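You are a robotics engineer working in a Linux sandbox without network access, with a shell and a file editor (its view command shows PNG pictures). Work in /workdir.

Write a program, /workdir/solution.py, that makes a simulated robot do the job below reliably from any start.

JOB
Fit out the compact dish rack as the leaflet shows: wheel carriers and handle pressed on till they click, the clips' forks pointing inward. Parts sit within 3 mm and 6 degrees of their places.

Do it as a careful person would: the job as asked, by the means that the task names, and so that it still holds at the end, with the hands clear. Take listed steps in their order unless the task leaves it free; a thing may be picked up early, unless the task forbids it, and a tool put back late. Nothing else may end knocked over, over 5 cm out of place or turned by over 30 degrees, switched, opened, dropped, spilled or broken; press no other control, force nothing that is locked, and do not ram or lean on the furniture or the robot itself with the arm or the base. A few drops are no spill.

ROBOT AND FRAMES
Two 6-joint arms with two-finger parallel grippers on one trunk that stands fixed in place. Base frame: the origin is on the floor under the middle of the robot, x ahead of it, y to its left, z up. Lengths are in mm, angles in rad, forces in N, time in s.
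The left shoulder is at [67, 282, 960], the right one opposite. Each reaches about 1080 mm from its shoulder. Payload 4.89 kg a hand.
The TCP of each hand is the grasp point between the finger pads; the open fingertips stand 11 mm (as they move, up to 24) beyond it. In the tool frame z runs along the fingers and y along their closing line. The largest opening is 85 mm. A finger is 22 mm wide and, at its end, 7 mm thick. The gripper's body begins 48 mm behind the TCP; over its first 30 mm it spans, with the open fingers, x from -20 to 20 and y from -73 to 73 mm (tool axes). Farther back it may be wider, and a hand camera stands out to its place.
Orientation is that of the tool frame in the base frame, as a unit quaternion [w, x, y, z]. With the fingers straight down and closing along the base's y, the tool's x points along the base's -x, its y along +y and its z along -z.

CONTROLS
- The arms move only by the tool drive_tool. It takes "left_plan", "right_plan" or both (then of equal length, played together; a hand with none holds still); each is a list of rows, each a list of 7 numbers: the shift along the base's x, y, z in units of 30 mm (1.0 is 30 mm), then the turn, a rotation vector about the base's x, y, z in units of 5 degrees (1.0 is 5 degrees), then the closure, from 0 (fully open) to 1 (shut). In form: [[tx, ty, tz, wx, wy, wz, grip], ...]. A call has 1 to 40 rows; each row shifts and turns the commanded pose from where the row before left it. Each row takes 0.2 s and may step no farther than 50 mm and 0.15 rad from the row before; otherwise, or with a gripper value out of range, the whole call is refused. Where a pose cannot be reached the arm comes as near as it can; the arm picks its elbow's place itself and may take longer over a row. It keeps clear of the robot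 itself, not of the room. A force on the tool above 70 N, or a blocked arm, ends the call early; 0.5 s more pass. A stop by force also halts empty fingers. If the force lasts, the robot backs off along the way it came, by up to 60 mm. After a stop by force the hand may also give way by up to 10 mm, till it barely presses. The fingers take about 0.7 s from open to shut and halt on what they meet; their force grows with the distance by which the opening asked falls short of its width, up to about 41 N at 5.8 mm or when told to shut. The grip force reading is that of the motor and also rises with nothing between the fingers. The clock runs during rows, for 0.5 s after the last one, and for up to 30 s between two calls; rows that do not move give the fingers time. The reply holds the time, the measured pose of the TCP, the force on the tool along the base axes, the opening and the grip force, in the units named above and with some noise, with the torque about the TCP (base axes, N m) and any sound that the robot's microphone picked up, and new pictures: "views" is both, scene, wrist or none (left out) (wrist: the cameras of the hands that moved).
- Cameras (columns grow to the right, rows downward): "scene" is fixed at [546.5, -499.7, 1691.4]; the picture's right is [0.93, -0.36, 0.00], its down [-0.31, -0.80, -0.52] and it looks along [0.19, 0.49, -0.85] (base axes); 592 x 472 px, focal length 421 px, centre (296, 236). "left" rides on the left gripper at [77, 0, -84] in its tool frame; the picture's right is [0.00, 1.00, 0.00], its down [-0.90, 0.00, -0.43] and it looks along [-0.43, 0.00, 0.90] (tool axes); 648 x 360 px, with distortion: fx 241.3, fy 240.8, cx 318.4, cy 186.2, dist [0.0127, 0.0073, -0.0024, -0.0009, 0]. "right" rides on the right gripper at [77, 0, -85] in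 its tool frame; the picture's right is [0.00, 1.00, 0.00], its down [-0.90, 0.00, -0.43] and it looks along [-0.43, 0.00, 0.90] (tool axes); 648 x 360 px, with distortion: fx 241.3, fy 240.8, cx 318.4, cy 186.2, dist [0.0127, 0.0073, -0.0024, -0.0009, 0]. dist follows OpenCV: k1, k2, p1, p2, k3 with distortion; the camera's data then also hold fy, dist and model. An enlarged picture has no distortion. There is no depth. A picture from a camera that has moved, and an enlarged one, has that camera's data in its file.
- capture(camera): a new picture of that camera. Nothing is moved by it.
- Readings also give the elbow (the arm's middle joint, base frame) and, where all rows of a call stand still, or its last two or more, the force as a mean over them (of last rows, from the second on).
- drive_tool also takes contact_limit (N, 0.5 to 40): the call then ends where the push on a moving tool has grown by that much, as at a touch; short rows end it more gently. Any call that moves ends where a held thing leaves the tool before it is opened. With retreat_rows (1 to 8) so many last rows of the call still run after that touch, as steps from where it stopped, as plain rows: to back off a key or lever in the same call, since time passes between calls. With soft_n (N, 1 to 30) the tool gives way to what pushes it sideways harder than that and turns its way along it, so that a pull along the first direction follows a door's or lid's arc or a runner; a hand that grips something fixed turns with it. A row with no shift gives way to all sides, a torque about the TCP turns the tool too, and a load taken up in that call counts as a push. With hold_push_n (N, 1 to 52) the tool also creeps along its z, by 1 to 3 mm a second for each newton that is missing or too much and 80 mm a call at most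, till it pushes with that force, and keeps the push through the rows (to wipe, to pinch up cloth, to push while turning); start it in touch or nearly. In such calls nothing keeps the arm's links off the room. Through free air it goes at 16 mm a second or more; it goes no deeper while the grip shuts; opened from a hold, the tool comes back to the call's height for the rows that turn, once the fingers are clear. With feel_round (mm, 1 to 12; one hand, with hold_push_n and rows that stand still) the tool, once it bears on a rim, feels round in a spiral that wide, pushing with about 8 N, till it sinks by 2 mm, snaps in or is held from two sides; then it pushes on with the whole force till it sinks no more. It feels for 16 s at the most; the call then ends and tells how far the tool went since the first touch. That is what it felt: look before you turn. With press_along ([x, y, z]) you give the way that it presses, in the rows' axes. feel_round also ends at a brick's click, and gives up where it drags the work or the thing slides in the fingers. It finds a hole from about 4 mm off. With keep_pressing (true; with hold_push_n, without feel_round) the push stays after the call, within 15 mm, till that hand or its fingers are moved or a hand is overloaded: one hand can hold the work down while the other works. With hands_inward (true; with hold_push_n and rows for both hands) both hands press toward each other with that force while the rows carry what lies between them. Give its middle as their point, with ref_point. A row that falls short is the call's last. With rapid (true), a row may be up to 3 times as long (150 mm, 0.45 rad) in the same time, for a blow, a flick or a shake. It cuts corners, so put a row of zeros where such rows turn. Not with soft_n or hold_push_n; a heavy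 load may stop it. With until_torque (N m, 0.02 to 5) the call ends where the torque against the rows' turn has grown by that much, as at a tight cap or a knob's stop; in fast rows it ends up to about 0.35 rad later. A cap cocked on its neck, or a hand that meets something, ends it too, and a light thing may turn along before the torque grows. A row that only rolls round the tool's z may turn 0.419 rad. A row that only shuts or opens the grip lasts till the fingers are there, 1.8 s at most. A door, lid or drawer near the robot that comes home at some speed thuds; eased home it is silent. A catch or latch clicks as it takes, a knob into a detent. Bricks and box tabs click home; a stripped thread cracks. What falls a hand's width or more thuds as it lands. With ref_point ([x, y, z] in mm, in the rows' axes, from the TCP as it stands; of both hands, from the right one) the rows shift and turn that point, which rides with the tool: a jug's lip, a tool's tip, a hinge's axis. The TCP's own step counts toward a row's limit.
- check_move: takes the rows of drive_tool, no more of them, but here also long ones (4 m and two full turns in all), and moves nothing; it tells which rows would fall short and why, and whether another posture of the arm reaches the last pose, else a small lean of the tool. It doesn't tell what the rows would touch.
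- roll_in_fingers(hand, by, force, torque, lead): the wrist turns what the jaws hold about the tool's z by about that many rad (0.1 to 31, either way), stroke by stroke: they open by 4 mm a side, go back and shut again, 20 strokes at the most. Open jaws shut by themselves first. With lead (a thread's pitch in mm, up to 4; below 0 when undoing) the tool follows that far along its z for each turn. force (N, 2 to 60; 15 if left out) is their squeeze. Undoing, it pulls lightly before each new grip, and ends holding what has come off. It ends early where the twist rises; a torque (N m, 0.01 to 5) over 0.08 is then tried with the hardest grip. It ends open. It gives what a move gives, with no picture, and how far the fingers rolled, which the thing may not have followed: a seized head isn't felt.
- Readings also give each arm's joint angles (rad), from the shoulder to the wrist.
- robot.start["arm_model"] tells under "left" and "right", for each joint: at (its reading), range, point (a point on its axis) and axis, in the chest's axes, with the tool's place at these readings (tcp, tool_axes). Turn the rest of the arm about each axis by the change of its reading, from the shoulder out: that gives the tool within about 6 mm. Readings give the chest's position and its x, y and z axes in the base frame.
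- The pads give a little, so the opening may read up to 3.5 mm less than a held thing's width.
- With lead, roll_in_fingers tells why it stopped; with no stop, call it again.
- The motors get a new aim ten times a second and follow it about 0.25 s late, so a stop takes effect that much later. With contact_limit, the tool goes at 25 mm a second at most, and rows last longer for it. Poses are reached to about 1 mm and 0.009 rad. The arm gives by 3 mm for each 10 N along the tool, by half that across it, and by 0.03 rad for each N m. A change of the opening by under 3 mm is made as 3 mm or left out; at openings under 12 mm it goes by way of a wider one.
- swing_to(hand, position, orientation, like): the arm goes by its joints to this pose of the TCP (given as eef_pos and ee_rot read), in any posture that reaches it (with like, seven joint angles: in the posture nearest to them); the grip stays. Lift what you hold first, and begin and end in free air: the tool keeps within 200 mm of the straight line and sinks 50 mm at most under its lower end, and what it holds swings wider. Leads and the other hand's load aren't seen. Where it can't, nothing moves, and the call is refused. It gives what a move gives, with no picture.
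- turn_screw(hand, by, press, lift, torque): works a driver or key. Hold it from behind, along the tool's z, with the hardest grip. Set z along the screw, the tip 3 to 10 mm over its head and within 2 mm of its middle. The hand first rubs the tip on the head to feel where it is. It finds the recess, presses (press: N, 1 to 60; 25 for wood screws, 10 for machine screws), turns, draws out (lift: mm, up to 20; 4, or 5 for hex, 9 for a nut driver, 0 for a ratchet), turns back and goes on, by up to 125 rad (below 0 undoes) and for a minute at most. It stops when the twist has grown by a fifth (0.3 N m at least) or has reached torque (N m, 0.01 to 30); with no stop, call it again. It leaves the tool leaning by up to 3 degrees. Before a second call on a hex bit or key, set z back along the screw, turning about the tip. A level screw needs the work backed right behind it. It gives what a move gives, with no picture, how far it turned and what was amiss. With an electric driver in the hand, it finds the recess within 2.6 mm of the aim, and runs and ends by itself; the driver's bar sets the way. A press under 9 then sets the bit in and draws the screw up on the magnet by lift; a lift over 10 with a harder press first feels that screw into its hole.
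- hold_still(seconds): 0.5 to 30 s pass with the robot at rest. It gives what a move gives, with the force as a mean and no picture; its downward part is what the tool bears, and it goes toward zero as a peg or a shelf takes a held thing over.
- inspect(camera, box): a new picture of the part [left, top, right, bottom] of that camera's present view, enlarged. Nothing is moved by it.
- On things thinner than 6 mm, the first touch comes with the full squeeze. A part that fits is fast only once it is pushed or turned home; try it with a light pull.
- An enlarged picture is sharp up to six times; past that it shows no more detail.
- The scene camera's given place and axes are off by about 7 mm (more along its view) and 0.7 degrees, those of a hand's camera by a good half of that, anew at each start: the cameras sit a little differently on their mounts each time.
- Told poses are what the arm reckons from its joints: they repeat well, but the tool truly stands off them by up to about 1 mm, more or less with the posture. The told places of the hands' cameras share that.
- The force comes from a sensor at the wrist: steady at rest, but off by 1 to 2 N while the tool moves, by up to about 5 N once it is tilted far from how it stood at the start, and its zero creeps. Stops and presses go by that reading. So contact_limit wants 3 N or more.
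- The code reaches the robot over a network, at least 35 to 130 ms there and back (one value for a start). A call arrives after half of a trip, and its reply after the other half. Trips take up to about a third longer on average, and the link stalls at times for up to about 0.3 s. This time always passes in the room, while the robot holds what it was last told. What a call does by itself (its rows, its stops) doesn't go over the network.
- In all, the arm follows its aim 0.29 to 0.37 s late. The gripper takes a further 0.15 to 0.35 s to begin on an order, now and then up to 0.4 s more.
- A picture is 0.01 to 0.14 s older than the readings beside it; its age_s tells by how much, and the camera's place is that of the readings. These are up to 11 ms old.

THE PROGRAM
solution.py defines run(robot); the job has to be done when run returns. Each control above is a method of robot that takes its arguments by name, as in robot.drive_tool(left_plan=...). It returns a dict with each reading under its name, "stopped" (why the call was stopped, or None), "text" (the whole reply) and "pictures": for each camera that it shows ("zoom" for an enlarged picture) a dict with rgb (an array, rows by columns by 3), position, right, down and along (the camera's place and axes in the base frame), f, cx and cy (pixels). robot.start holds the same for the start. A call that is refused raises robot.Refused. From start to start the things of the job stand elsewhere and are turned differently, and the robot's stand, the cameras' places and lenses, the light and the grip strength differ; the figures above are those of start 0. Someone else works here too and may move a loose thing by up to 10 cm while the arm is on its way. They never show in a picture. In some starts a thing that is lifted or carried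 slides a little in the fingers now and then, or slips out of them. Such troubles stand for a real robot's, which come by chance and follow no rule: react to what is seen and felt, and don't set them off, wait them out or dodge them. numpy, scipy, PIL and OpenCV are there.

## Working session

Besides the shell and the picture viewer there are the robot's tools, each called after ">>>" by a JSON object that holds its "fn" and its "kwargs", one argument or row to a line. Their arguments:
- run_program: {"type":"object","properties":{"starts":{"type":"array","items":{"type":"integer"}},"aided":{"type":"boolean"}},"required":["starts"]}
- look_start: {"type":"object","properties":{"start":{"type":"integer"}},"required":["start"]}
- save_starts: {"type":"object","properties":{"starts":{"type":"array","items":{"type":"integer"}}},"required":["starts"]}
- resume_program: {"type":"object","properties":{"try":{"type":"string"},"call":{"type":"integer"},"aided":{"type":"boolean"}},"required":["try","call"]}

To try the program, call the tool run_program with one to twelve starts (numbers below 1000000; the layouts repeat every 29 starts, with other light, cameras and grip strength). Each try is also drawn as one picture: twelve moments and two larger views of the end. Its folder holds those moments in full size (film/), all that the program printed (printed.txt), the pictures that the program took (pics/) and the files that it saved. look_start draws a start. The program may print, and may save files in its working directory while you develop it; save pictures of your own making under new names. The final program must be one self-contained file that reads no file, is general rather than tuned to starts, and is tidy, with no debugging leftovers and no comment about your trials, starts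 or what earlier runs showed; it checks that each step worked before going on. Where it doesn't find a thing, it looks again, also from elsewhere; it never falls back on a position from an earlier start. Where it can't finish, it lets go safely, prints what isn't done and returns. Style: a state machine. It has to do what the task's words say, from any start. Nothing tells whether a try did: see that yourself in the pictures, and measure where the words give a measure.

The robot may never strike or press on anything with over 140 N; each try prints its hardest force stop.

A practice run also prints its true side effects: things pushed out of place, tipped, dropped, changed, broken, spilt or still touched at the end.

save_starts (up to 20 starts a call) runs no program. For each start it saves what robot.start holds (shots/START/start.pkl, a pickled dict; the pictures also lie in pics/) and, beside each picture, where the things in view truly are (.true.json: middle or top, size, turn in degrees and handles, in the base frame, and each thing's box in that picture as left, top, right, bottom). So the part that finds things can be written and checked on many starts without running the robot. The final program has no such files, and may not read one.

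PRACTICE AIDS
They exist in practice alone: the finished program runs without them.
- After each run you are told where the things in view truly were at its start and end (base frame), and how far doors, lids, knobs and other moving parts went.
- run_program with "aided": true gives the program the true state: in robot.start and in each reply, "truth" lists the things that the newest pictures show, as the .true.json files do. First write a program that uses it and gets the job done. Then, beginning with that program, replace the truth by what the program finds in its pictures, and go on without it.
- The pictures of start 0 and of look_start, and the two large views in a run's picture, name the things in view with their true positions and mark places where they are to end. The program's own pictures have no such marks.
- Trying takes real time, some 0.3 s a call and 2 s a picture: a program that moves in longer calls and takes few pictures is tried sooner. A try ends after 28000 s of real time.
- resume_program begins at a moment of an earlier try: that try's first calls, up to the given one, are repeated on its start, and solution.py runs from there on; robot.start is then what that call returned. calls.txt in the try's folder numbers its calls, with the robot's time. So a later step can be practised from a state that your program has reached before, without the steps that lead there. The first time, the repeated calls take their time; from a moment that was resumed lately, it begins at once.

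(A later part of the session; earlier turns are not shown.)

```bash
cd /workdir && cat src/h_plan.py
```

```text
# ---------------------------------------------------------------- planning

HOVER, GAP, REGRASP_COST = 60.0, 14.0, 3.0

# One pick and place. goal is the part's pose after it; seat is None if that is on the table.
Move = namedtuple("Move", "cost part arm grasp goal seat")


def cheapest(moves):
    return min((move for move in moves if move and np.isfinite(move.cost)), key=lambda move: move.cost, default=None)


def tilt_of(tools):
    return np.degrees(np.arccos(np.clip(-tools[..., 2, 2], -1, 1)))


def hand_costs(arm, obstacles, tools, points, rise=HOVER):
    """What speaks against having the hand at these poses and rising from them; infinite where it can't."""
    joints, within = arm.joints_for(tools)
    above, also = arm.joints_for(shifted(tools, rise * Z))
    rows, costs = np.flatnonzero(within & also), np.full(len(tools), np.inf)
    strain = ramp(np.minimum(joints[rows, 2], above[rows, 2]), 0.55, 0.15) + ramp(np.abs(joints[rows, 5]), 2.8, 3.0)
    snags = sum(np.abs((tools[rows] - snag)[:, :3] / (0.15, 0.15, 0.15, 8)).max(axis=(1, 2)) < 1 for snag in arm.snags)
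    costs[rows] = (tilt_of(tools[rows]) / 40) ** 2 + 2 * strain + 3 * snags + obstacles.cost(arm, joints[rows], points)
    return costs


def free_places(scene, obstacles, kind, rest):
    """A resting part's poses at the roomiest place of each patch of table near the rack.

    Each costs more the more cramped it is and the nearer to the table's edge.
    """
    room = obstacles.room * np.all(np.abs(PLACES - scene.rack[:2, 3]) < (220, 480), axis=-1)
    patches = np.arange(CELLS[0])[:, None] // 25 * CELLS[1] + np.arange(CELLS[1]) // 25
    places = [PLACES[cell] for cell in ndimage.maximum_position(room, patches, np.unique(patches[room > 20]))]
    centred = shifted(rest, middle_of(Body(kind.solids, rest)) * (-1, -1, 0))
    turned = np.array([frame(turn(Z, yaw), scene.table * Z) @ centred for yaw in range(0, 360, 15)])
    poses = np.reshape([shifted(turned, np.r_[place, 0]) for place in places], (-1, 4, 4))
    cells = cells_of(apply_each(poses, kind.points))
    least, brink = obstacles.room[cells].min(axis=1), obstacles.brink[cells].min(axis=1)
    return poses[least > 11], (0.5 * ramp(least, 35, 10) + 0.7 * ramp(brink, 110, 10))[least > 11]


class Planner:
    """Finds the next move for one kind of part. A hold is one arm with one grasp."""

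    def __init__(self, scene, kind, holds):
        self.scene, self.kind, self.holds = scene, kind, holds

    def costs(self, obstacles, poses, rests, rise=HOVER):
        """For each pose of the part and each hold, the cost of having the hand there."""
        costs = np.full((len(poses), len(self.holds)), np.inf)
        for column, (arm, grasp) in enumerate(self.holds):
            rows = np.flatnonzero(np.take(grasp.fits, rests))
            if len(rows):
                points = hand_points(grasp.width, grasp.opening)
                costs[rows, column] = grasp.cost / 2 + hand_costs(arm, obstacles, poses[rows] @ grasp.tool, points, rise)
        return costs

    def at_part(self, obstacles, part):
        return self.costs(obstacles, part.pose[None], [self.kind.rest_of(part.pose)])[0] + (np.inf if part.askew else 0)

    def at_seats(self, obstacles):
        """The empty seats, the poses that the part may have on them, and their costs."""
        host = self.scene.host_of(self.kind).pose
        seats, poses = zip(*[(seat, host @ self.kind.seats[seat] @ twin)
                             for seat in self.scene.empty_seats(self.kind) for twin in self.kind.twins])
        lean = np.array([tilt_of(poses[0] @ grasp.tool) for _, grasp in self.holds])
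        costs = self.costs(obstacles, np.array(poses), [0] * len(poses), self.kind.engage + GAP)
        return seats, poses, costs + np.where(lean < self.kind.lean, 2 * (lean / self.kind.lean) ** 2, np.inf)

    def on_table(self, obstacles):
        """Poses for setting the part down in a steady rest, and their costs."""
        poses, costs = [], []
        for index, rest in self.kind.steady_rests():
            placed, cramped = free_places(self.scene, obstacles, self.kind, rest)
            poses.append(placed)
            costs.append(self.costs(obstacles, placed, np.full(len(placed), index)) + cramped[:, None])
        return np.concatenate(poses), np.concatenate(costs)

    def by_table(self, obstacles):
        """For each hold: what is left to pay if the part is set down and taken anew, and where to set it down."""
        poses, costs = self.on_table(obstacles)
        if not len(poses):
            return np.full(len(self.holds), np.inf), [None] * len(self.holds)
        left = to_seat = self.at_seats(obstacles)[2].min(axis=0)
        for _ in range(4):
            onward = costs + REGRASP_COST + (costs + left).min(axis=1, keepdims=True)
            left = np.minimum(to_seat, onward.min(axis=0))
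        return onward.min(axis=0), poses[onward.argmin(axis=0)]

    def best_move(self, parts):
        """The first move of the cheapest way to get one of these parts onto a seat, or None."""
        moves, picks = [], []
        for part in parts:
            obstacles = Obstacles(self.scene, part)
            picks.append(self.at_part(obstacles, part))
            seats, poses, costs = self.at_seats(obstacles)
            row, column = np.unravel_index((costs + picks[-1]).argmin(), costs.shape)
            moves.append(Move(costs[row, column] + picks[-1][column], part, *self.holds[column], poses[row], seats[row]))
        if min(move.cost for move in moves) > REGRASP_COST + 2.5 and np.isfinite(picks).any():
            left, goals = self.by_table(Obstacles(self.scene, parts[0] if len(parts) == 1 else None))
            for part, pick in zip(parts, picks):
                column = (pick + left).argmin()
                moves.append(Move(pick[column] + left[column], part, *self.holds[column], goals[column], None))
        return cheapest(moves)


def next_move(scene, arms, parts):
    """Plans with the usual grasps, and also with the best spare ones if those hardly get at any of the parts."""
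    kind = parts[0].kind
    holds = list(itertools.product(arms, kind.grasps))
    picks = [Planner(scene, kind, holds).at_part(Obstacles(scene, part), part).min() for part in parts]
    move = Planner(scene, kind, holds).best_move(parts) if min(picks) < 5 else None
    if move is None:
        for part in parts:
            spare = list(itertools.product(arms, kind.spare_grasps(kind.rest_of(part.pose))))
            costs = Planner(scene, kind, spare).at_part(Obstacles(scene, part), part)
            holds += [spare[k] for k in costs.argsort()[:8] if np.isfinite(costs[k])]
        move = Planner(scene, kind, holds).best_move(parts)
    return move


def way_out(scene, arms, move):
    """The move that sets a held part down where it is best taken anew, or else back where it was."""
    kind = move.part.kind
    holds = [*itertools.product(arms, kind.grasps), (move.arm, move.grasp)]
    left, goals = Planner(scene, kind, holds).by_table(Obstacles(scene, move.part))
    return move._replace(goal=goals[-1] if np.isfinite(left[-1]) else move.part.pose, seat=None)


def pinches_on(scene, arms, part):
    """The best few ways to take a part as it lies by any two opposite faces, as moves without a goal."""
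    around, above = Obstacles(scene, part), Obstacles(scene)
    moves = []
    for (axis, width, middles), play in itertools.product(part.kind.opposite_faces, (4, 8, 13)):
        closing, opening = part.pose[:3, :3] @ axis, width + 2 * play
        if abs(closing[2]) > 0.75 or opening > FULL_OPENING:
            continue
        tools = []
        for angle, side in itertools.product(range(-45, 46, 9), BOTH):
            along = turn(closing, angle) @ unit(closing[2] * closing - Z)
            R = np.column_stack([np.cross(side * closing, along), side * closing, along])
            tools += [frame(R, middle + (3 - fingertip(width)) * along) for middle in apply(part.pose, middles)]
        tools = np.array(tools)
        bearing, blocked = (part.kind.pad_areas(inverse(part.pose) @ tools, w) for w in (width, width + 5))
        flimsy = np.where(blocked.any(axis=1), np.inf, 150 / np.maximum(bearing.min(axis=1), 1))
        for arm in arms:
            costs = flimsy + hand_costs(arm, around, tools, hand_points(width, opening)) + play / 10
            costs[np.isinf(hand_costs(arm, above, tools, hand_points(opening, opening)))] = np.inf
            grasp = Grasp(inverse(part.pose) @ tools[costs.argmin()], width, opening, 0, ())
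            moves.append(Move(costs.min(), part, arm, grasp, None, None))
    return sorted((move for move in moves if move.cost < 15), key=lambda move: move.cost)


def next_rescue(scene, arms, part):
    """A move that lifts a part out of a tight place and sets it on the table, level or else turned as it is, or None."""
    kind, obstacles = part.kind, Obstacles(scene, part)
    level = [(0, *free_places(scene, obstacles, kind, rest)) for _, rest in kind.steady_rests()]
    for move in pinches_on(scene, arms, part):
        points, choices = hand_points(move.grasp.width, move.grasp.opening), []
        lowest = min(apply(part.pose, kind.corners)[:, 2].min(), apply(part.pose @ move.grasp.tool, points)[:, 2].min() - 1)
        for toll, poses, cramped in level + [(3, *free_places(scene, obstacles, kind, shifted(part.pose, -lowest * Z)))]:
            away = np.linalg.norm(poses[:, :3, 3] - part.pose[:3, 3], axis=1)
            costs = toll + hand_costs(move.arm, obstacles, poses @ move.grasp.tool, points) + 4 * cramped + np.abs(away - 150) / 400
            choices += [move._replace(cost=costs[k], goal=poses[k]) for k in costs.argsort()[:1]]
        if cheapest(choices):
            return cheapest(choices)
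    return None


def next_clearing(scene, arms, part):
    """A move that takes away one of the parts that keep the hands from getting at this one, or None."""
    def distance(other):
        theirs, own = (apply(p.pose, p.kind.points)[:, :2] for p in (other, part))
        return np.linalg.norm(theirs[:, None] - own, axis=2).min()

    movable = [p for p in scene.parts if p is not part and (p.seat is None or p.kind is TINE_ROW)]
    near, cleared = sorted((p for p in movable if distance(p) < 45), key=distance), copy.copy(scene)
    cleared.parts = [p for p in scene.parts if p not in near]
    if not near or not pinches_on(cleared, arms, part):
        return None
    return next(filter(None, (next_rescue(scene, arms, other) for other in near)), None)


def way_up(scene, move):
    """The shift that brings a grasped part out from under whatever would catch it as it rises."""
    part, heights = move.part, Obstacles(scene, move.part).tight
    hand = apply(move.grasp.tool, hand_points(move.grasp.width, move.grasp.width))
    shifts = np.array([[turn(Z, way) @ X * length + 3 * Z for length in range(0, 31, 3)] for way in range(0, 360, 15)])
    points = apply(part.pose, np.concatenate([part.kind.points, part.kind.corners, hand])) + shifts[:, :, None]
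    caught, close = ((h[cells_of(points)] > points[..., 2] + 3).sum(axis=-1) for h in (heights, cv2.dilate(heights, disc(4))))
    costs = np.maximum.accumulate(caught, axis=1) + np.sqrt(close) + np.linalg.norm(shifts, axis=-1) / 8
    return shifts.reshape(-1, 3)[np.where(caught == 0, costs, np.inf).argmin()]


def fingertips_on(spot, R):
    """The tool pose, so turned, in which the shut fingertips bear on a spot from above."""
    points = hand_points(0, 0) @ R.T
    return frame(R, spot - points[points[:, 2] < points[:, 2].min() + 0.5].mean(axis=0))


def fingertip_holds(scene, arm, part):
    """The best few poses in which the shut fingertips bear on a low, level face of the part, and their costs."""
    window, relief = scene.relief(part.body)
    level = (relief > 0) & (relief < 25) & (cv2.erode(relief, disc(2), borderValue=0) > cv2.dilate(relief, disc(6)) - 0.5)
    if not level.any():
        return []
    spots = spread_out(np.dstack([PLACES[window], scene.table + relief])[level], 12)
    points, (x, y, _) = hand_points(0, 0), spots[0] - arm.base
    tools = []
    for side, tilt, roll in itertools.product((-25, 0, 25), range(0, 41, 5), range(0, 360, 15)):
        R = turn(Z, np.degrees(np.arctan2(y, x)) + side) @ turn(Y, -tilt) @ turn(Z, roll) @ DOWN
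        bearing = fingertips_on(0, R)
        tools += [shifted(bearing, spot) for spot in spots]
    tools = np.array(tools)
    offset = np.linalg.norm(apply_each(tools, [fingertip(0) * Z])[:, 0] - middle_of(part.body), axis=1)
    costs = hand_costs(arm, Obstacles(scene), shifted(tools, 4 * Z), points) + offset / 25
    return [(tools[k], costs[k]) for k in costs.argsort()[:150] if np.isfinite(costs[k])]


def next_drag(scene, arms, part):
    """A move that slides a part under the shut fingertips to or toward where it can be grasped, or None.

    The part may end a little off and turned. It never goes back to a place that it had to be slid from.
    """
    kind, obstacles = part.kind, Obstacles(scene, part)
    shifts = np.array([[turn(Z, way) @ X * length for length in range(10, 171, 10)] for way in range(0, 360, 15)])
    points, centre = apply(part.pose, kind.points), middle_of(part.body)
    room = obstacles.room[cells_of(points + shifts[:, :, None])].min(axis=-1)
    free = np.minimum.accumulate(room, axis=1) >= np.clip(obstacles.room[cells_of(points)].min() - 2, 1, 8)
    if not free.any():
        return None
    rest, ends = kind.rest_of(part.pose), np.full(free.shape, np.inf)
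    planner = Planner(scene, kind, list(itertools.product(arms, kind.grasps + kind.spare_grasps(rest))))
    ends[free] = 0.01 * np.min([np.linalg.norm(centre + shifts[free] - arm.base, axis=1) for arm in arms], axis=0)
    for error in ((0, 0, 0), (3, 0, 0.1), (0, 3, -0.1), (-3, 0, -0.3), (0, -3, 0.3)):
        poses = np.array([twist(np.r_[shift + (*error[:2], 0), error[2] * Z], centre) @ part.pose for shift in shifts[free]])
        ends[free] += planner.costs(obstacles, poses, [rest] * len(poses)).min(axis=1).clip(0, 20) / 5
    ends[free] = (ends[free] + 0.35 * np.sqrt(np.linalg.norm(shifts[free][:, None] - shifts[free], axis=2))).min(axis=1)
    for spot in (centre, *scene.dead_ends):
        ends[np.linalg.norm(centre + shifts - spot, axis=-1) < 18] = np.inf
    moves = []
    for arm in arms:
        for tool, cost in fingertip_holds(scene, arm, part):
            along = np.full(free.shape, np.inf)
            along[free] = hand_costs(arm, obstacles, np.array([shifted(tool, s) for s in shifts[free]]), hand_points(0, 0))
            costs = (cost + np.maximum.accumulate(along, axis=1)) / 2 + ends
            best = np.unravel_index(costs.argmin(), costs.shape)
            grasp = Grasp(inverse(part.pose) @ tool, 0, 0, 0, ())
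            moves.append(Move(costs[best], part, arm, grasp, shifted(part.pose, shifts[best]), None))
    return cheapest(moves)


def next_tipping(scene, arms, part):
    """A move that pushes a wheel carrier off its head by the wheels, or None. No grasp can turn it from there."""
    if part.kind is not CARRIER or part.pose[2, 2] > -0.9:
        return None
    obstacles, span, moves = Obstacles(scene, part), 62.0, []
    for arm, side, roll in itertools.product(arms, BOTH, CARRIER.twins):
        grasp = Grasp(frame(None, (-24 * side, 0, 6 - fingertip(span))) @ roll, 0, span, 0, ())
        poses = np.array([shifted(part.pose, side * distance * part.pose[:3, 0]) for distance in (0, 15, 30, 48)])
        room = obstacles.room[cells_of(apply_each(poses[2:], CARRIER.points))].min()
        cost = hand_costs(arm, obstacles, poses[:3] @ grasp.tool, hand_points(span, span)).max() + ramp(room, 35, 10)
        moves.append(Move(cost if room > 8 else np.inf, part, arm, grasp, poses[2], None))
    return cheapest(moves)


def options(scene, arms, kind, may_rescue):
    """The moves that may come next for a kind of part, best first; None for one that can't be made.

    What lies in the rack is taken out before all else.
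    """
    for parts, on_table in ((scene.strays(), False), (scene.loose(kind), True)):
        due = [part for part in parts if part.kind is kind]
        if due:
            yield next_move(scene, arms, due)
        for plan in (next_tipping, next_drag) if on_table else ():
            yield cheapest(plan(scene, arms, part) for part in due if not part.propped)
        for plan, part in itertools.product((next_rescue, next_clearing), parts if may_rescue else ()):
            yield plan(scene, arms, part)


def climb(arm, pose, points, level):
    """Poses that lead up till all the points are above the level, drawing back where the arm is too short."""
    poses, rise = [pose], level - apply(pose, points)[:, 2].min()
    for step in np.diff(np.linspace(0, rise, int(np.ceil(max(rise, 0) / 25)) + 1)):
        poses.append(arm.drawn_back(shifted(poses[-1], step * Z)))
    return poses


def route(arm, obstacles, goal, points):
    """Poses that lead up, across and down to the goal, with a short halt at each corner."""
    for level in obstacles.table + np.array([105, 145, 190, 240, 300, 360]):
        up, down = (climb(arm, pose, points, level) for pose in (arm.pose, goal))
        start, end = arm.joints_for([up[-1], down[-1]])[0]
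        across = np.linspace(start, end, int(np.abs((end - start) / (0.04, 0.06, 0.07, 0.1, 0.1, 0.12)).max()) + 2)
        slanting = [pose for leg in (up, down) for pose in leg if np.any(pose[:2, 3] != leg[0][:2, 3])]
        if obstacles.passable(arm, across, points) and not (
                slanting and np.isinf(obstacles.cost(arm, arm.joints_for(slanting)[0], points)).any()):
            return up[1:] + list(arm.links(across)[0]) + down[::-1]
    raise Mishap("the %s arm finds no free way" % arm.side)
```

```bash
cd /workdir && cat src/i_job.py
```

```text
# ---------------------------------------------------------------- the job

# Where the hands look from: ahead, outward, height, yaw outward and tilt forward.
OUTLOOKS = ((680, 370, 1090, 0, 0), (930, 420, 1090, -90, 15), (880, 100, 1075, 0, 12),
            (690, 60, 1060, 0, 0), (770, 60, 1040, 80, 0))
OUTLOOK_CHANGES = ((0, 0, 0, 0, 0), (-40, 50, 10, -25, 5), (-15, -30, 0, 25, 5))
WIDE_BOX, FINGER_BOX = (81, 0, 567, 270), (130, 144, 518, 360)
# Where a part is let down in turn: along the pads and across them.
PROBES = ((0, 0), (1.7, 0), (-1.7, 0), (0, 1.3), (0, -1.3), (3.4, 0), (-3.4, 0))
HARDEST_PRESS, HOLDER_DEPTH = 52.0, 21.0
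MOST_TRIES, MOST_SETBACKS, MOST_RESCUES, MOST_MISHAPS, MOST_MOVES = 4, 3, 10, 16, 80


class Job:
    """Each state is a method that returns the next state.

    A Mishap, a refused call or any other error leads to recover, so that no part is left hanging in a hand.
    move is the pick and place under way; held is the pose of its part in the tool frame while the hand has it.
    """

    def __init__(self, robot):
        self.robot, self.scene = robot, Scene()
        self.arms = [Arm(robot, side) for side in ("left", "right")]
        self.move = self.held = self.seen_goal = None
        self.surveys = self.vain_surveys = self.mishaps = self.moves = self.rescues = self.tries = self.setbacks = 0
        self.idle, self.checked, self.unsure = 0.0, False, False

    def run(self):
        state = self.survey
        while state:
            log("==", state.__name__)  #DEV
            try:
                state = state()
            except Exception as mishap:
                print("Trouble:", mishap)
                trouble(self, mishap)  #DEV
                self.mishaps += 1
                if state == self.finish:
                    break
                state = self.recover if self.mishaps < MOST_MISHAPS + 6 else self.finish
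        self.report()

    # ---- moving about

    def travel(self, arm, goal):
        """Takes the hand to the goal with what it holds, after the other hand has made way."""
        for other in self.arms:
            if other is not arm and gap(other.pose, other.parked)[0] > 20:
                self.drive(other, other.parked)
        self.drive(arm, goal)

    def drive(self, arm, goal):
        holding = self.held is not None and arm is self.move.arm
        width = round(arm.width)
        points = hand_points(width, width)
        if holding:
            points = np.concatenate([points, apply(self.held, self.move.part.kind.points)])
        arm.aim = arm.pose
        wary = {"contact_limit": 10} if holding and self.scene.still_lost() else {}
        stopped = arm.follow(route(arm, Obstacles(self.scene, self.move.part if holding else None), goal, points), **wary)
        if holding and not self.grips():
            self.move.part.pose = arm.pose @ self.held
            raise Mishap("the %s slipped out" % self.move.part.kind.name)
        if stopped or gap(arm.pose, goal)[0] > 5 or gap(arm.pose, goal)[1] > 4:
            raise Mishap("the %s hand didn't get where it should" % arm.side)

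    def hover_over(self, tool):
        """A pose above the move's tool pose, and the widest opening that has room there."""
        arm, obstacles = self.move.arm, Obstacles(self.scene, self.move.part)
        for opening, rise in itertools.product((FULL_OPENING, 60.0), (HOVER, HOVER + 25, HOVER + 50)):
            if np.isfinite(hand_costs(arm, obstacles, shifted(tool, (rise - 12) * Z)[None], hand_points(opening, opening), 12)):
                return shifted(tool, rise * Z), opening
        return shifted(tool, HOVER * Z), self.move.grasp.opening

    def lift(self, height=HOVER, **options):
        arm = self.move.arm
        arm.aim = arm.pose
        rises = [shifted(arm.pose, share * height * Z) for share in (1, 0.75, 0.5, 0.25)]
        stopped = arm.follow([rises[np.argmax(arm.joints_for(rises)[0][:, 2] > 0.1)]], step=20, **options)
        if self.held is not None and not self.grips():
            raise Mishap("the %s slipped out" % self.move.part.kind.name)
        if stopped:
            raise Mishap("the %s hand was stopped as it rose" % arm.side)

    def grips(self):
        width = self.move.grasp.width
        return max(width - 5, 0.4 * width) < self.move.arm.width < width + 4

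    def lower(self, tool, engage, inside, touch):
        """Lets the held part down onto a seat, probing around it more widely with each try.

        Returns whether the part got in, which is when the hand comes nearer to the tool pose than inside.
        """
        arm, height = self.move.arm, engage + 4
        for offset in (1 + self.tries / 2) * np.array(PROBES) @ unit(tool[:3, :2].T * (1, 1, 0)):
            arm.settle(shifted(tool, offset + height * Z))
            arm.follow([shifted(tool, offset - 2 * Z)], contact_limit=touch)
            log_arm(arm, "probe" if offset.any() else "in", tool)  #DEV
            if arm.height_over(tool) < inside or not self.grips():
                return self.grips()
            inside, height = min(inside, arm.height_over(tool) - 1.5), max(height, arm.height_over(tool) + 3)
            arm.follow([shifted(arm.aim, (height - arm.height_over(tool)) * Z)])
        return False

    def press(self, tool):
        """Pushes the part on in small steps, firmly if it has to click, and eases off again. Returns whether it is home."""
        arm, kind = self.move.arm, self.move.part.kind
        for _ in range(16):
            home = "snap" in arm.heard if kind.clicks else arm.height_over(tool) < 0.5
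            if home or arm.force[2] - self.idle > (HARDEST_PRESS if kind.clicks else 8) or arm.height_over(tool) < -6:
                break
            if arm.follow([shifted(arm.aim, -2.5 * Z)], rest=2):
                break
            log_arm(arm, "pressed", tool)  #DEV
        if arm.force[2] - self.idle > 4:
            arm.follow([arm.pose], step=4)
            log_arm(arm, "eased", tool)  #DEV
        return "snap" in arm.heard if kind.clicks else arm.height_over(tool) < 8

    # ---- looking

    def sweep(self, arm):
        """Pictures of the table from one hand, and at first one of its fingers."""
        views, outward = [], -arm.inward
        arm.set_opening(FULL_OPENING)
        for x, y, z, yaw, tilt in np.add(OUTLOOKS, OUTLOOK_CHANGES[self.surveys % len(OUTLOOK_CHANGES)]):
            self.travel(arm, arm.drawn_back(frame(turn(Y, -tilt) @ turn(Z, yaw * outward) @ DOWN, (x, 20 + y * outward, z))))
            views.append(arm.snap(WIDE_BOX))
            if len(views) == 1 and self.scene.rack is None:
                arm.finger_view = arm.snap(FINGER_BOX)
        return views

    def calibrate(self, sweeps):
        """Finds the rack, and by it and the fingers how each camera sits on its hand."""
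        for arm, views in sweeps.items():
            calibrate(views, arm.finger_view)
        rough = self.scene.find_rack(Survey(sum(sweeps.values(), []), self.scene.table))
        if rough is None:
            raise Mishap("the rack isn't to be seen")
        racks = []
        for arm, views in sweeps.items():
            rack = fit_pose(views, Body(RACK, rough), [], RACK_SPREAD, 8)[0]
            for _ in range(3):
                rack, fit = calibrate(views, arm.finger_view, rack)
            log("calibrated", arm.side, rack[:3, 3], fit.support, (inverse(arm.told_mount) @ views[0].mount)[:3, 3])  #DEV
            arm.mount = views[0].mount
            racks.append(rack)
        rack = np.mean(racks, axis=0)
        self.scene.rack = frame(turn(Z, np.degrees(np.arctan2(rack[1, 0], rack[0, 0]))), rack[:3, 3])
        self.scene.table = rack[2, 3]

    def look_at(self, pose):
        """A picture of the move's part at this pose, and the other things around there."""
        part = self.move.part
        return self.move.arm.look_at(apply(pose, part.kind.corners), 25), self.scene.bodies(part, near=pose[:3, 3])

    def measure_hold(self):
        """Finds how the part sits in the fingers."""
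        kind, tool = self.move.part.kind, self.move.arm.pose
        view, scenery = self.look_at(tool @ self.held)
        pose, fit = fit_held(view, kind, tool @ self.held, scenery)
        show(view, Body(kind.solids, tool @ self.held), pose, fit, scenery)  #DEV
        if fit.support > 0.4:
            self.held = inverse(tool) @ pose
        if self.move.seat is not None and (fit.support < 0.3 or gap(inverse(self.held), self.move.grasp.tool)[0] > 20):
            raise Mishap("the %s has slid too far in the fingers" % kind.name)

    def measure_seat(self):
        """Finds where the move's goal is as this hand sees it. The basket has few cross edges, so all of it is looked at."""
        _, part, arm, _, goal, _ = self.move
        kind, host = part.kind, self.scene.host_of(part.kind)
        if kind.host is None:
            view, rivals = arm.look_at(apply(goal, kind.corners), 45), 1
        else:
            view, rivals = arm.look_at(apply(host.pose, kind.host.corners), 15), 5
        scenery = [body for body in self.scene.bodies(part, near=goal[:3, 3]) if body.solids is not host.solids]
        scenery.append(Body(kind.solids, view.tool @ self.held))
        pose, fit = fit_pose([view], host, scenery, NEAR_SPREAD, 4, rivals)
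        show(view, host, pose, fit, scenery)  #DEV
        if fit.support < 0.42:
            raise Mishap("the seat of the %s isn't where it should be" % kind.name)
        self.seen_goal = pose @ inverse(host.pose) @ goal

    # ---- states

    def survey(self):
        """Looks over the table with both hands, from other places each time until a part has been fitted."""
        try:
            sweeps = {arm: self.sweep(arm) for arm in self.arms}
        finally:
            self.surveys += 1
        if self.scene.rack is None:
            self.calibrate(sweeps)
        for views in sweeps.values():
            self.scene.align(views)
        self.scene.take_stock(Survey(sum(sweeps.values(), []), self.scene.table))
        log_stock(self.scene)  #DEV
        self.checked, self.unsure = True, False
        return self.choose

    def choose(self):
        """Plans the next move for the leaflet's first unfinished step."""
        self.move = None
        kind = next((kind for kind in LEAFLET_ORDER if self.scene.empty_seats(kind)), None)
        if self.unsure or (kind is None and not self.checked):
            return self.survey
        if kind is None:
            return self.finish
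        if self.mishaps >= MOST_MISHAPS or self.moves >= MOST_MOVES:
            return self.finish
        if self.scene.still_lost() and self.vain_surveys < len(OUTLOOK_CHANGES) - 1:
            self.vain_surveys += 1
            return self.survey
        self.move = next(filter(None, options(self.scene, self.arms, kind, self.rescues < MOST_RESCUES)), None)
        if self.move is None:
            self.vain_surveys += 1
            return self.survey if self.vain_surveys <= len(OUTLOOK_CHANGES) else self.finish
        self.moves, self.tries, self.setbacks, self.checked = self.moves + 1, 0, 0, False
        log_move(self.move)  #DEV
        return self.approach

    def approach(self):
        """Measures the part from just above it."""
        _, part, arm, grasp, _, _ = self.move
        expected = part.pose
        hover, opening = self.hover_over(expected @ grasp.tool)
        arm.set_opening(opening)
        self.travel(arm, hover)
        view, scenery = self.look_at(expected)
        fit = self.scene.locate([view], part, scenery)
        show(view, Body(part.kind.solids, expected), part.pose, fit, scenery)  #DEV
        if fit.support < (0.45 if part.propped else 0.6):
            raise Mishap("the %s isn't where it was seen" % part.kind.name)
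        if max(gap(part.pose, expected)) > 4:
            return self.choose
        return self.grasp if grasp.width else self.tip if grasp.opening else self.drag

    def grasp(self):
        """Takes the part. Where the fingertips come close to the table, they find its top by touch."""
        _, part, arm, grasp, _, _ = self.move
        tool = part.pose @ grasp.tool
        clearance = apply(tool, hand_points(grasp.width, grasp.opening))[:, 2].min() - self.scene.table
        arm.set_opening(grasp.opening)
        arm.settle(shifted(tool, arm.height_over(tool) * Z))
        arm.follow([tool], contact_limit=6)
        log_arm(arm, "down", tool)  #DEV
        if arm.height_over(tool) > 3.5:
            raise Mishap("the fingers met something above the " + part.kind.name)
        if clearance < 4 and not part.propped:
            arm.follow([shifted(tool, -(clearance + 5) * Z)], step=1.2, contact_limit=3)
            log_arm(arm, "table", tool)  #DEV
            arm.follow([shifted(arm.aim, (0.7 + fingertip(grasp.width) - fingertip(grasp.opening)) * Z)])
        arm.set_opening(0)
        log_arm(arm, "shut", tool)  #DEV
        if not self.grips():
            raise Mishap("the fingers missed the " + part.kind.name)
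        self.held, part.seat = inverse(arm.pose) @ part.pose, None
        if not grasp.fits:
            self.rescues, self.unsure = self.rescues + 1, True
        if part in self.scene.strays():
            return self.extract
        self.lift()
        return self.carry

    def extract(self):
        """Lifts a part out of the rack, gently, since it may be hooked into the wires."""
        _, part, arm, _, _, _ = self.move
        arm.aim = arm.pose
        arm.follow([shifted(arm.pose, way_up(self.scene, self.move))], contact_limit=4)
        rise = apply(self.scene.rack, corners_of(RACK))[:, 2].max() - apply(part.pose, part.kind.corners)[:, 2].min()
        try:
            self.lift(max(rise, HOVER), contact_limit=5)
        except Mishap:
            self.let_go()
            raise
        return self.carry

    def drag(self):
        """Slides a part under the shut fingertips to where it can be grasped."""
        _, part, arm, grasp, goal, _ = self.move
        tool = part.pose @ grasp.tool
        arm.set_opening(0)
        arm.settle(shifted(tool, arm.height_over(tool) * Z))
        arm.follow([shifted(tool, -4 * Z)], contact_limit=4)
        log_arm(arm, "touch", tool)  #DEV
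        if abs(arm.height_over(tool)) > 3.5:
            raise Mishap("the fingertips didn't find the top of the " + part.kind.name)
        shift = (goal[:3, 3] - part.pose[:3, 3]) * (1, 1, 0)
        arm.follow([shifted(arm.aim, shift)], step=8, hold_push_n=5, press_along=[0, 0, -1])
        log_arm(arm, "dragged", shifted(tool, shift))  #DEV
        self.scene.dead_ends.append(middle_of(part.body))
        self.lift()
        self.move, self.surveys = None, 0
        return self.survey

    def tip(self):
        """Pushes a part over onto its side with the open fingers."""
        _, part, arm, grasp, goal, _ = self.move
        tool = part.pose @ grasp.tool
        arm.set_opening(grasp.opening)
        arm.settle(shifted(tool, arm.height_over(tool) * Z))
        if arm.follow([tool, shifted(tool, (goal[:3, 3] - part.pose[:3, 3]) * (1, 1, 0))], contact_limit=5):
            raise Mishap("the %s doesn't tip over" % part.kind.name)
        log_arm(arm, "tipped", tool)  #DEV
        self.lift()
        self.move, self.surveys = None, 0
        return self.survey

    def carry(self):
        """Takes the part to just above its goal and checks how it sits in the fingers."""
        _, part, arm, _, goal, seat = self.move
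        kind, before = part.kind, self.held
        height = kind.engage + GAP if seat is not None else HOLDER_DEPTH + GAP
        self.travel(arm, shifted(goal, height * Z) @ inverse(self.held))
        self.measure_hold()
        if kind.offset(self.held, before) > 10 and self.tries < MOST_TRIES - 1:
            self.tries += 1
            return self.carry
        return self.set_down if seat is None else self.insert

    def set_down(self):
        """Puts the part on the table, or back into what it stood in."""
        _, part, arm, _, goal, _ = self.move
        tool = goal @ inverse(self.held)
        if part.propped and goal is part.pose:
            if not self.lower(tool, HOLDER_DEPTH, HOLDER_DEPTH / 2, 4):
                raise Mishap("the %s doesn't go back where it was" % part.kind.name)
            return self.release
        arm.settle(shifted(tool, arm.height_over(tool) * Z))
        arm.follow([shifted(tool, -6 * Z)], contact_limit=4)
        log_arm(arm, "set", tool)  #DEV
        if arm.height_over(tool) > 7:
            rows, columns = cells_of(apply(goal, part.kind.points))
            self.scene.strangers[:, rows, columns] = arm.height_over(tool)
            raise Mishap("something is in the way of setting down the " + part.kind.name)
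        part.pose, part.propped = part.kind.settled(arm.pose @ self.held, self.scene.table), False
        return self.release

    def insert(self):
        """Puts the part onto its seat and presses it home."""
        _, part, arm, _, goal, seat = self.move
        kind, self.idle = part.kind, arm.force[2]
        self.measure_seat()
        tool = self.seen_goal @ inverse(self.held)
        arm.heard.clear()
        if self.lower(tool, kind.engage, kind.engage - max(6, kind.engage / 5), kind.touch):
            part.pose, part.propped, part.seat = goal, False, seat
            return self.release if self.press(tool) else self.push
        self.tries += 1
        if self.tries >= MOST_TRIES:
            raise Mishap("the %s doesn't go onto its seat" % kind.name)
        return self.carry

    def push(self):
        """Pushes a part that sticks on its seat home with the shut fingertips. Pulling it off would lift the rack."""
        _, part, arm, grasp, _, _ = self.move
        self.held = None
        arm.set_opening(grasp.opening)
        self.lift()
        arm.set_opening(0)
        tool = fingertips_on(apply(self.seen_goal, part.kind.corners[:, 2].max() * Z), arm.pose[:3, :3])
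        arm.settle(shifted(tool, arm.height_over(tool) * Z))
        arm.follow([tool], contact_limit=part.kind.touch)
        log_arm(arm, "pushed", tool)  #DEV
        part.stuck = not self.press(tool)
        self.lift()
        return self.verify

    def release(self):
        _, _, arm, grasp, _, seat = self.move
        self.held = None
        arm.set_opening(grasp.opening)
        self.lift()
        return self.choose if seat is None else self.verify

    def verify(self):
        """Looks whether the part sits on its seat. In doubt, a survey decides."""
        _, part, arm, _, _, _ = self.move
        if np.isfinite(hand_costs(arm, Obstacles(self.scene), arm.pose[None], hand_points(FULL_OPENING, FULL_OPENING), 0)):
            arm.set_opening(FULL_OPENING)
        view, scenery = self.look_at(self.seen_goal)
        pose, fit = fit_pose([view], Body(part.kind.solids, self.seen_goal), scenery, FITTED_SPREAD, 8, 3)
        show(view, Body(part.kind.solids, self.seen_goal), pose, fit, scenery)  #DEV
        self.move, self.surveys, self.vain_surveys = None, 0, 0
        if fit.support < 0.62 or part.kind.offset(pose, self.seen_goal) > 1.5 * OFF_SEAT:
            raise Mishap("the %s doesn't seem to sit right" % part.kind.name)
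        return self.choose

    def recover(self):
        """Sets down what the hand still holds; otherwise looks at everything anew. The pose that failed is shunned."""
        if self.move is None:
            return self.survey
        _, part, arm, grasp, goal, _ = self.move
        self.setbacks, self.unsure = self.setbacks + 1, True
        if self.held is None:
            arm.snags.append(part.pose @ grasp.tool)
        elif self.grips() and grasp.fits and self.setbacks <= MOST_SETBACKS:
            arm.snags.append(goal @ grasp.tool)
            as_held = self.move._replace(grasp=grasp._replace(tool=inverse(self.held)))
            self.move, self.tries = way_out(self.scene, self.arms, as_held), 0
            self.lift(GAP)
            return self.carry
        self.let_go()
        try:
            self.lift()
        finally:
            self.move = None
        return self.survey

    def let_go(self):
        """Opens the hand, after lowering what it holds until that rests on something."""
        _, part, arm, grasp, _, _ = self.move
        if self.held is not None and self.grips():
            drop = apply(arm.pose @ self.held, part.kind.corners)[:, 2].min() - self.scene.table
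            arm.aim = arm.pose
            arm.follow([shifted(arm.pose, -(drop + 3) * Z)], contact_limit=4)
            part.pose, part.propped = arm.pose @ self.held, True
        self.held = None
        arm.set_opening(max(grasp.opening, arm.opening))

    def finish(self):
        if self.move is not None:
            self.let_go()
        for arm in self.arms:
            self.drive(arm, arm.parked)

    def report(self):
        empty = {kind.name: len(self.scene.empty_seats(kind)) for kind in LEAFLET_ORDER}
        undone = ["%d x %s" % (count, name) for name, count in empty.items() if count]
        undone += ["a %s that isn't pressed home" % part.kind.name for part in self.scene.parts if part.stuck]
        print("Not done: " + ", ".join(undone) if undone else "The rack is fitted out.")


def run(robot):
    Job(robot).run()
```

```bash
cd /workdir && cat src/c_u_kinds.py; cat devtail.py; cat lint.py
```

```text
# ---------------------------------------------------------------- kinds of parts and ways to grasp them

HALF_TURN, QUARTER_TURN = frame(turn(Z, 180)), turn(Z, 90)
UPRIGHT, ON_SIDE, UPSIDE_DOWN = np.eye(3), turn(Y, 90), turn(Y, 180)
STEEPEST_GRASP = 62.0

# Two opposite faces: their middle, the axis and width between them, how far the fingertips
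# may go past the middle, and how much wider the fingers open on each side. A toll makes a
# site a second choice; side is where the camera should be to see the part well.
Site = namedtuple("Site", "middle axis width depth play toll side", defaults=(0, (0, 0, 0)))
# The tool's pose in the part's frame. fits tells for each rest pose whether the grasp suits it.
Grasp = namedtuple("Grasp", "tool width opening cost fits")


class Kind:
    """A kind of part.

    seats: its places, in the frame of the rack or of the host that it goes into.
    engage: how far it slides onto its seat; touch: the force that tells that it is held up on the way.
    lean: how far the hand may lean while it puts the part on.
    """

    def __init__(self, name, solids, rests, sites, spare_sites, seats, engage, touch, lean,
                 host=None, clicks=False, symmetric=True):
        self.name, self.solids, self.sites, self.seats, self.host = name, solids, sites, seats, host
        self.spare_sites, self.engage, self.touch, self.lean, self.clicks = spare_sites, engage, touch, lean, clicks
        self.corners = corners_of(solids)
        self.twins = [np.eye(4), HALF_TURN] if symmetric else [np.eye(4)]
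        self.looks = [frame(R, -(self.corners @ R.T)[:, 2].min() * Z) for R in rests]
        self.rests = self.looks + [r @ twin for twin in self.twins[1:] for r in self.looks if abs(r[2, 2]) < 0.9]
        self.points = self.shell(0, 160)

    def shell(self, distance, count):
        """So many points that lie this far outside the part."""
        low, high = self.corners.min(axis=0) - distance, self.corners.max(axis=0) + distance
        axes = [np.linspace(a, b, int((b - a) / 2.5) + 2) for a, b in zip(low, high)]
        grid = np.stack(np.meshgrid(*axes), axis=-1).reshape(-1, 3)
        return spread_out(grid[np.abs(depth_inside(self.solids, grid) + distance) < 1.3], count)

    def rest_of(self, pose):
        return int(np.argmax([rest[2, :3] @ pose[2, :3] for rest in self.rests]))

    def offset(self, pose, other):
        """The farthest that any point of the part lies apart between two poses."""
        return np.linalg.norm(apply(pose, self.points) - apply(other, self.points), axis=1).max()

    def steady_rests(self):
        """The rest poses, by number, that have a wide enough foot."""
        placed = [apply(rest, self.corners) for rest in self.rests]
        return [(index, self.rests[index]) for index, p in enumerate(placed) if np.ptp(p[p[:, 2] < 0.8, :2], axis=0).min() > 10]

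    def settled(self, pose, height):
        """The nearest pose in which the part rests level at this height."""
        rest = self.rests[self.rest_of(pose)]
        R = pose[:3, :3] @ rest[:3, :3].T
        yaw = np.degrees(np.arctan2(R[1, 0] - R[0, 1], R[0, 0] + R[1, 1]))
        return frame(turn(Z, yaw), np.r_[pose[:2, 3], height]) @ rest

    def pad_areas(self, tools, width):
        """The areas on which the two pads bear at this width, for each tool pose."""
        pad = np.mgrid[-10:11:2.0, width / 2 - 0.9:width / 2:1, -36:0:2.0].reshape(3, -1).T + (fingertip(width) + 1) * Z
        bearing = [depth_inside(self.solids, apply_each(tools, pad * (1, s, 1))) > 0 for s in BOTH]
        return 4 * np.sum(bearing, axis=2).T

    def opposite_faces(self):
        """Each pair of flat outer faces: the axis and width between them, and points midway all over them."""
        body, faces = Body(self.solids, np.eye(4)), []
        for axis in (X, Y, Z):
            spans = [[0.0] if k else np.arange(c.min() + 0.5, c.max(), 2.0) for k, c in zip(axis, self.corners.T)]
            grid = np.stack(np.meshgrid(*spans), axis=-1).reshape(-1, 3)
            low, high = (s * (300 - first_hit(body, grid + 300 * s * axis, -s * axis)[0].clip(0, 999)) for s in BOTH)
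            widths = (high - low).round()
            for width, count in zip(*np.unique(widths, return_counts=True)):
                if 2 < width < 77 and count > 25:
                    faces.append((axis, width, spread_out((grid + np.outer(low + high, axis) / 2)[widths == width], 45)))
        return faces

    def grasps(self):
        return self.grasps_on(self.sites, 15, range(len(self.rests)), 2.0)

    @functools.lru_cache(maxsize=None)
    def spare_grasps(self, rest):
        """Many more grasps for one rest pose, to get a part out of a tight place."""
        return self.grasps_on(self.sites + self.spare_sites, 2, [rest], 1.0)

    def grasps_on(self, sites, step, rests, clearance):
        """For every site and direction, the firmest grasp for each set of these rest poses that it suits."""
        best = {}
        for (number, site), angle in itertools.product(enumerate(sites), range(0, 360, step)):
            along = turn(site.axis, angle) @ np.cross(site.axis, Y if site.axis[0] else X)
            R = np.column_stack([np.cross(site.axis, along), site.axis, along])
            possible = tuple(bool(index in rests and abs(rest[2, :3] @ site.axis) < 0.05
                                  and -rest[2, :3] @ along > np.cos(np.radians(STEEPEST_GRASP)))
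                             for index, rest in enumerate(self.rests))
            for sunk, aside in itertools.product(np.arange(site.depth, -3, -1.5), (0, -2, 2, -5, 5)) if any(possible) else ():
                tool = frame(R, site.middle + (sunk - fingertip(site.width)) * along + aside * R[:, 0])
                grasp = self.grasp_at(site, tool, possible, clearance)
                if grasp:
                    key = number, angle, grasp.fits
                    best[key] = min(best.get(key, grasp), grasp, key=lambda g: g.cost)
                    if grasp.fits == possible:
                        break
        return [grasp._replace(tool=tool, cost=grasp.cost + sites[number].toll + 4 * (tool[:3, 0] @ sites[number].side < 0))
                for (number, _, _), grasp in best.items() for tool in (grasp.tool, grasp.tool @ HALF_TURN)]

    def grasp_at(self, site, tool, possible, clearance):
        """The grasp with this tool pose, if it is firm and can come down onto the part in some rest pose."""
        opening = site.width + 2 * site.play
        hand = apply(tool, hand_points(site.width, opening))
        possible = [ok and apply(rest, hand)[:, 2].min() > clearance for ok, rest in zip(possible, self.rests)]
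        area = any(possible) and self.pad_areas(tool[None], site.width).min()
        near = hand[np.all(np.abs(hand - site.middle) < 105, axis=1)]
        fits = tuple(bool(ok and area >= 20 and np.isinf(
            first_hit(Body(self.solids, np.eye(4)), near - 1.2 * rest[2, :3], rest[2, :3])[0]).all())
            for ok, rest in zip(possible, self.rests))
        return Grasp(tool, site.width, opening, 150 / area, fits) if any(fits) else None


CARRIER = Kind("wheel carrier", carrier_shape(), [UPRIGHT, ON_SIDE, UPSIDE_DOWN],
               [Site((0, 0, 39), Y, 36, 7.5, 5), Site((0, 0, 34), X, 19.8, 6, 5), Site((0, 0, 31), Z, 30, 7.5, 5)],
               [Site((0, 34.7 * s, 16), turn(X, a) @ Z, 32, 7.5, 4) for s in BOTH for a in range(-45, 46, 15)]
               + [Site((0, 32 * s, 19), X, 19.6, 7.5, 4) for s in BOTH],
               [frame(QUARTER_TURN, (64 * s, 180 * t, 15.7)) for t in BOTH for s in BOTH], 16, 14, 16, clicks=True)
TINE_ROW = Kind("tine row", tine_shape(), [UPRIGHT, turn(Y, 96.8)],
                [Site((0, 0, 50), X, 12, 10.5, 5), Site((0, 0, 58), Y, 32, 4, 2.4, toll=3)],
                [Site((0, 0, 34), Z, 60, 4.5, 5)] + [Site((0, 85 * s, 7), X, 24, 6, 5) for s in BOTH],
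                [frame(QUARTER_TURN, (0, y, 27.8)) for y in PEG_ROWS], 12, 5, 31)
BASKET = Kind("basket", basket_shape(), [UPRIGHT, ON_SIDE, UPSIDE_DOWN, turn(X, 90)],
              [Site((27.5 * s, 23 * t, 62), X, 3, 12, 6, side=t * Y) for s in BOTH for t in BOTH]
              + [Site((0, 93.5 * t, 62), Y, 3, 12, 5, toll=4) for t in BOTH]
              + [Site((0, 78 * t, z), X, 58, 4.5, 5, toll=6) for t in BOTH for z in (17, 58)]
              + [Site((12 * s, 78 * t, 37.5), Z, 75, 4.5, 4.5, toll=6) for s in BOTH for t in BOTH],
              [Site((27.5 * s, 70 * t, 62), X, 3, 12, 5) for s in BOTH for t in BOTH],
              [frame(QUARTER_TURN, (0, -109.4, 27.8))], 12.2, 6, 31)
DIVIDER = Kind("divider", divider_shape(), [UPRIGHT, turn(Y, 88.8), turn(X, 90)],
               [Site((0, 0, 83), X, 6, 7.5, 6), Site((0, 0, 83), Y, 32, 7.5, 5)], [],
               [frame(QUARTER_TURN, (0, y, 4.5)) for y in GROOVES], 71, 5, 46, host=BASKET)
CLIP = Kind("clip", clip_shape(), [UPRIGHT, ON_SIDE, turn(Y, -90), UPSIDE_DOWN, turn(X, 90), turn(X, -161.9)],
            [Site((0, 0, 10), X, 20, 7.5, 5), Site((0, 0, 11), Y, 20, 4.5, 5)],
            [Site((0, y, 3), X, 20, 3, 5) for y in (22, 36)] + [Site((0, 0, 9), Z, 18, 7.5, 5)],
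            [frame(QUARTER_TURN, (118, y, 103.7)) for y in POSTS], 16, 8, 31, symmetric=False)
HANDLE = Kind("handle", handle_shape(), [UPRIGHT, ON_SIDE, UPSIDE_DOWN, turn(X, 90)],
              [Site((0, 0, 15), X, 18, 9, 5), Site((0, 0, 14), Z, 28, 7.5, 5)],
              [Site((0, 38 * s, 14), axis, width, 7.5, 4) for s in BOTH for axis, width in ((X, 18), (Z, 28))],
              [frame(None, (-118, 0, 101.7))], 16, 12, 31, clicks=True)
LEAFLET_ORDER = (CARRIER, TINE_ROW, BASKET, DIVIDER, CLIP, HANDLE)


import pickle, time, traceback
from PIL import Image
np.set_printoptions(precision=2, suppress=True, linewidth=200, legacy='1.25')
LOG = None; SHOWN = []; CALLS = [0]; JOB = [None]
def log(*a):
    global LOG
    if LOG is None: LOG = open('log.txt', 'w')
    print('[%d]' % CALLS[0], *a, file=LOG, flush=True)
    if a[0] == '==' and a[1] in ('choose', 'survey') and JOB[0]: dump(JOB[0])
def dump(j):
    sc = j.scene
    if sc.rack is None: return
    d = dict(rack=sc.rack, table=sc.table, holder=sc.holder, top=sc.top, strangers=np.array(sc.strangers, np.float16), parts=[(LEAFLET_ORDER.index(p.kind), p.pose, p.propped, p.seat) for p in sc.parts],
             mounts=[a.mount for a in j.arms], told=[a.told_mount for a in j.arms], opening=[a.opening for a in j.arms])
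    import gzip
    pickle.dump(d, gzip.open('state%03d.gz' % CALLS[0], 'wb', 1))
def log_move(m):
    k = m.part.kind; d = lambda P: 'r%d(%d,%d)' % (k.rest_of(P), P[0, 3], P[1, 3])
    log('MOVE', k.name, m.arm.side, d(m.part.pose), '>', d(m.goal) if m.seat is None else 'S%d' % m.seat, 'w%d' % m.grasp.width,
        'tilt %d/%d' % (round(tilt_of(m.part.pose @ m.grasp.tool)), round(tilt_of(m.goal @ m.grasp.tool))), 'cost %.1f' % m.cost)
def log_stock(sc):
    log('stock', {k.name: sc.missing(k) for k in LEAFLET_ORDER if sc.missing(k)}, ' '.join('%s.r%d%s(%d,%d)%.2f' % (p.kind.name[:4], p.kind.rest_of(p.pose), '^' * p.propped, *p.pose[:2, 3], p.score) for p in sc.loose()))
def log_arm(a, tag, T):
    r = a.reply
    log('   ', tag, 'off', a.pose[:3, 3] - T[:3, 3], '%.1fdeg' % gap(a.pose, T)[1], 'F', a.force, 'M', np.array(r[a.side + '_moment']), 'w', a.width, 'contact' if 'as was asked' in str(r['stopped']) else (r['stopped'] or '')[:140], r.get('heard', ''))
def show(view, body, pose, fit, scenery):
    name = {id(k.solids): k.name for k in LEAFLET_ORDER}.get(id(body.solids), 'rack')
    log('    look#%d' % len(SHOWN), name, 'shift', middle_of(Body(body.solids, pose)) - middle_of(body), 'rot', np.degrees(rotation_between(body.pose, pose)), 'support %.2f n %d' % (fit.support, fit.count))
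    im = (255 * (np.clip(view.rgb - 5, 0, 255) / 255) ** (1 / 1.4)).astype(np.uint8)
    p = outline(view, Body(body.solids, pose), [view.fingers, *scenery])[0]
    for q in view.project(p)[0]: cv2.circle(im, tuple(int(v) for v in np.round(q)), 1, (255, 0, 0), -1)
    Image.fromarray(im).save('look%03d.jpg' % len(SHOWN), quality=85)
    SHOWN.append(1)
    pickle.dump((view.pic, view.tool, view.mount, view.width, name, body.pose, pose, [({id(k.solids): k.name for k in LEAFLET_ORDER}.get(id(b.solids), 'rack' if b.solids is RACK else 'holder'), b.pose) for b in scenery]), open('look%03d.pkl' % (len(SHOWN) - 1), 'wb'))
_init = View.__init__
def _vinit(self, picture, told_mount, mount, width):
    _init(self, picture, told_mount, mount, width); self.pic, self.width = dict(picture), width
View.__init__ = _vinit
_S = Survey.__init__
def _sinit(self, views, table):
    _S(self, views, table)
    pickle.dump([(v.pic, v.tool, v.mount, v.width) for v in views], open('survey%03d.pkl' % CALLS[0], 'wb'))
Survey.__init__ = _sinit
class Rec:
    def __init__(s, robot): s._r = robot; s.start = robot.start; s.Refused = robot.Refused
    def __getattr__(s, n):
        f = getattr(s._r, n)
        def g(**kw):
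            CALLS[0] += 1
            r = f(**kw)
            if r.get('heard') or 'force on the tool' in str(r.get('stopped')) and 'as was asked' not in str(r.get('stopped')): log('    HEARD', r.get('heard'), str(r.get('stopped'))[:150])
            if r.get('time', 0) > LIMIT: raise SystemExit('dev time limit')
            if 'truth' in r: TRUTH[CALLS[0]] = r['truth']
            return r
        return g
RESUME = None; LIMIT = 2600; TRUTH = {}
def trouble(j, m):
    log('TROUBLE', m)
    if not isinstance(m, Mishap): log('EXCEPTION', traceback.format_exc())
    r = j.arms[0].robot.capture(camera='scene')
    Image.fromarray(np.array(r['pictures']['scene']['rgb'])[..., :3]).save('trouble%03d.jpg' % CALLS[0], quality=90)
def run(robot):
    t0 = time.time()
    j = JOB[0] = Job(Rec(robot)) if RESUME is None else RESUME(Rec(robot))
    try: j.run()
    finally: pickle.dump(TRUTH, open('truth.pkl', 'wb')); log('real time', round(time.time() - t0), 'cpu', round(time.process_time()), 'robot time', j.arms[0].reply['time'], j.arms[1].reply['time'])
import dis,builtins,types,sys,re
src=open('solution.py').read(); g={}; code=compile(src,'solution.py','exec'); exec(code,g)
used=set(); attrs=set()
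def walk(c):
    for i in dis.get_instructions(c):
        if i.opname in('LOAD_GLOBAL','LOAD_NAME'):
            used.add(i.argval)
            if i.opname=='LOAD_GLOBAL' and i.argval not in g and not hasattr(builtins,i.argval): print('undefined',i.argval,c.co_name)
    for k in c.co_consts:
        if isinstance(k,types.CodeType): walk(k)
walk(code)
print('unused',[n for n in g if n not in used and not n.startswith('__')])
print('unused methods',[m for m in re.findall(r'    def (\w+)',src) if len(re.findall(r'\b'+m+r'\b',src))<2])
print('self attrs never set',sorted({a for a in re.findall(r'(?:self|arm|scene|kind|part)\.(\w+)',src) if not re.search(r'def '+a+r'\b|self\.'+a+r'\b[\w., ]* = |[" ]'+a+r'[" ]',src)}))
print('long lines',sum(len(l)>130 for l in src.split('\n')))
```

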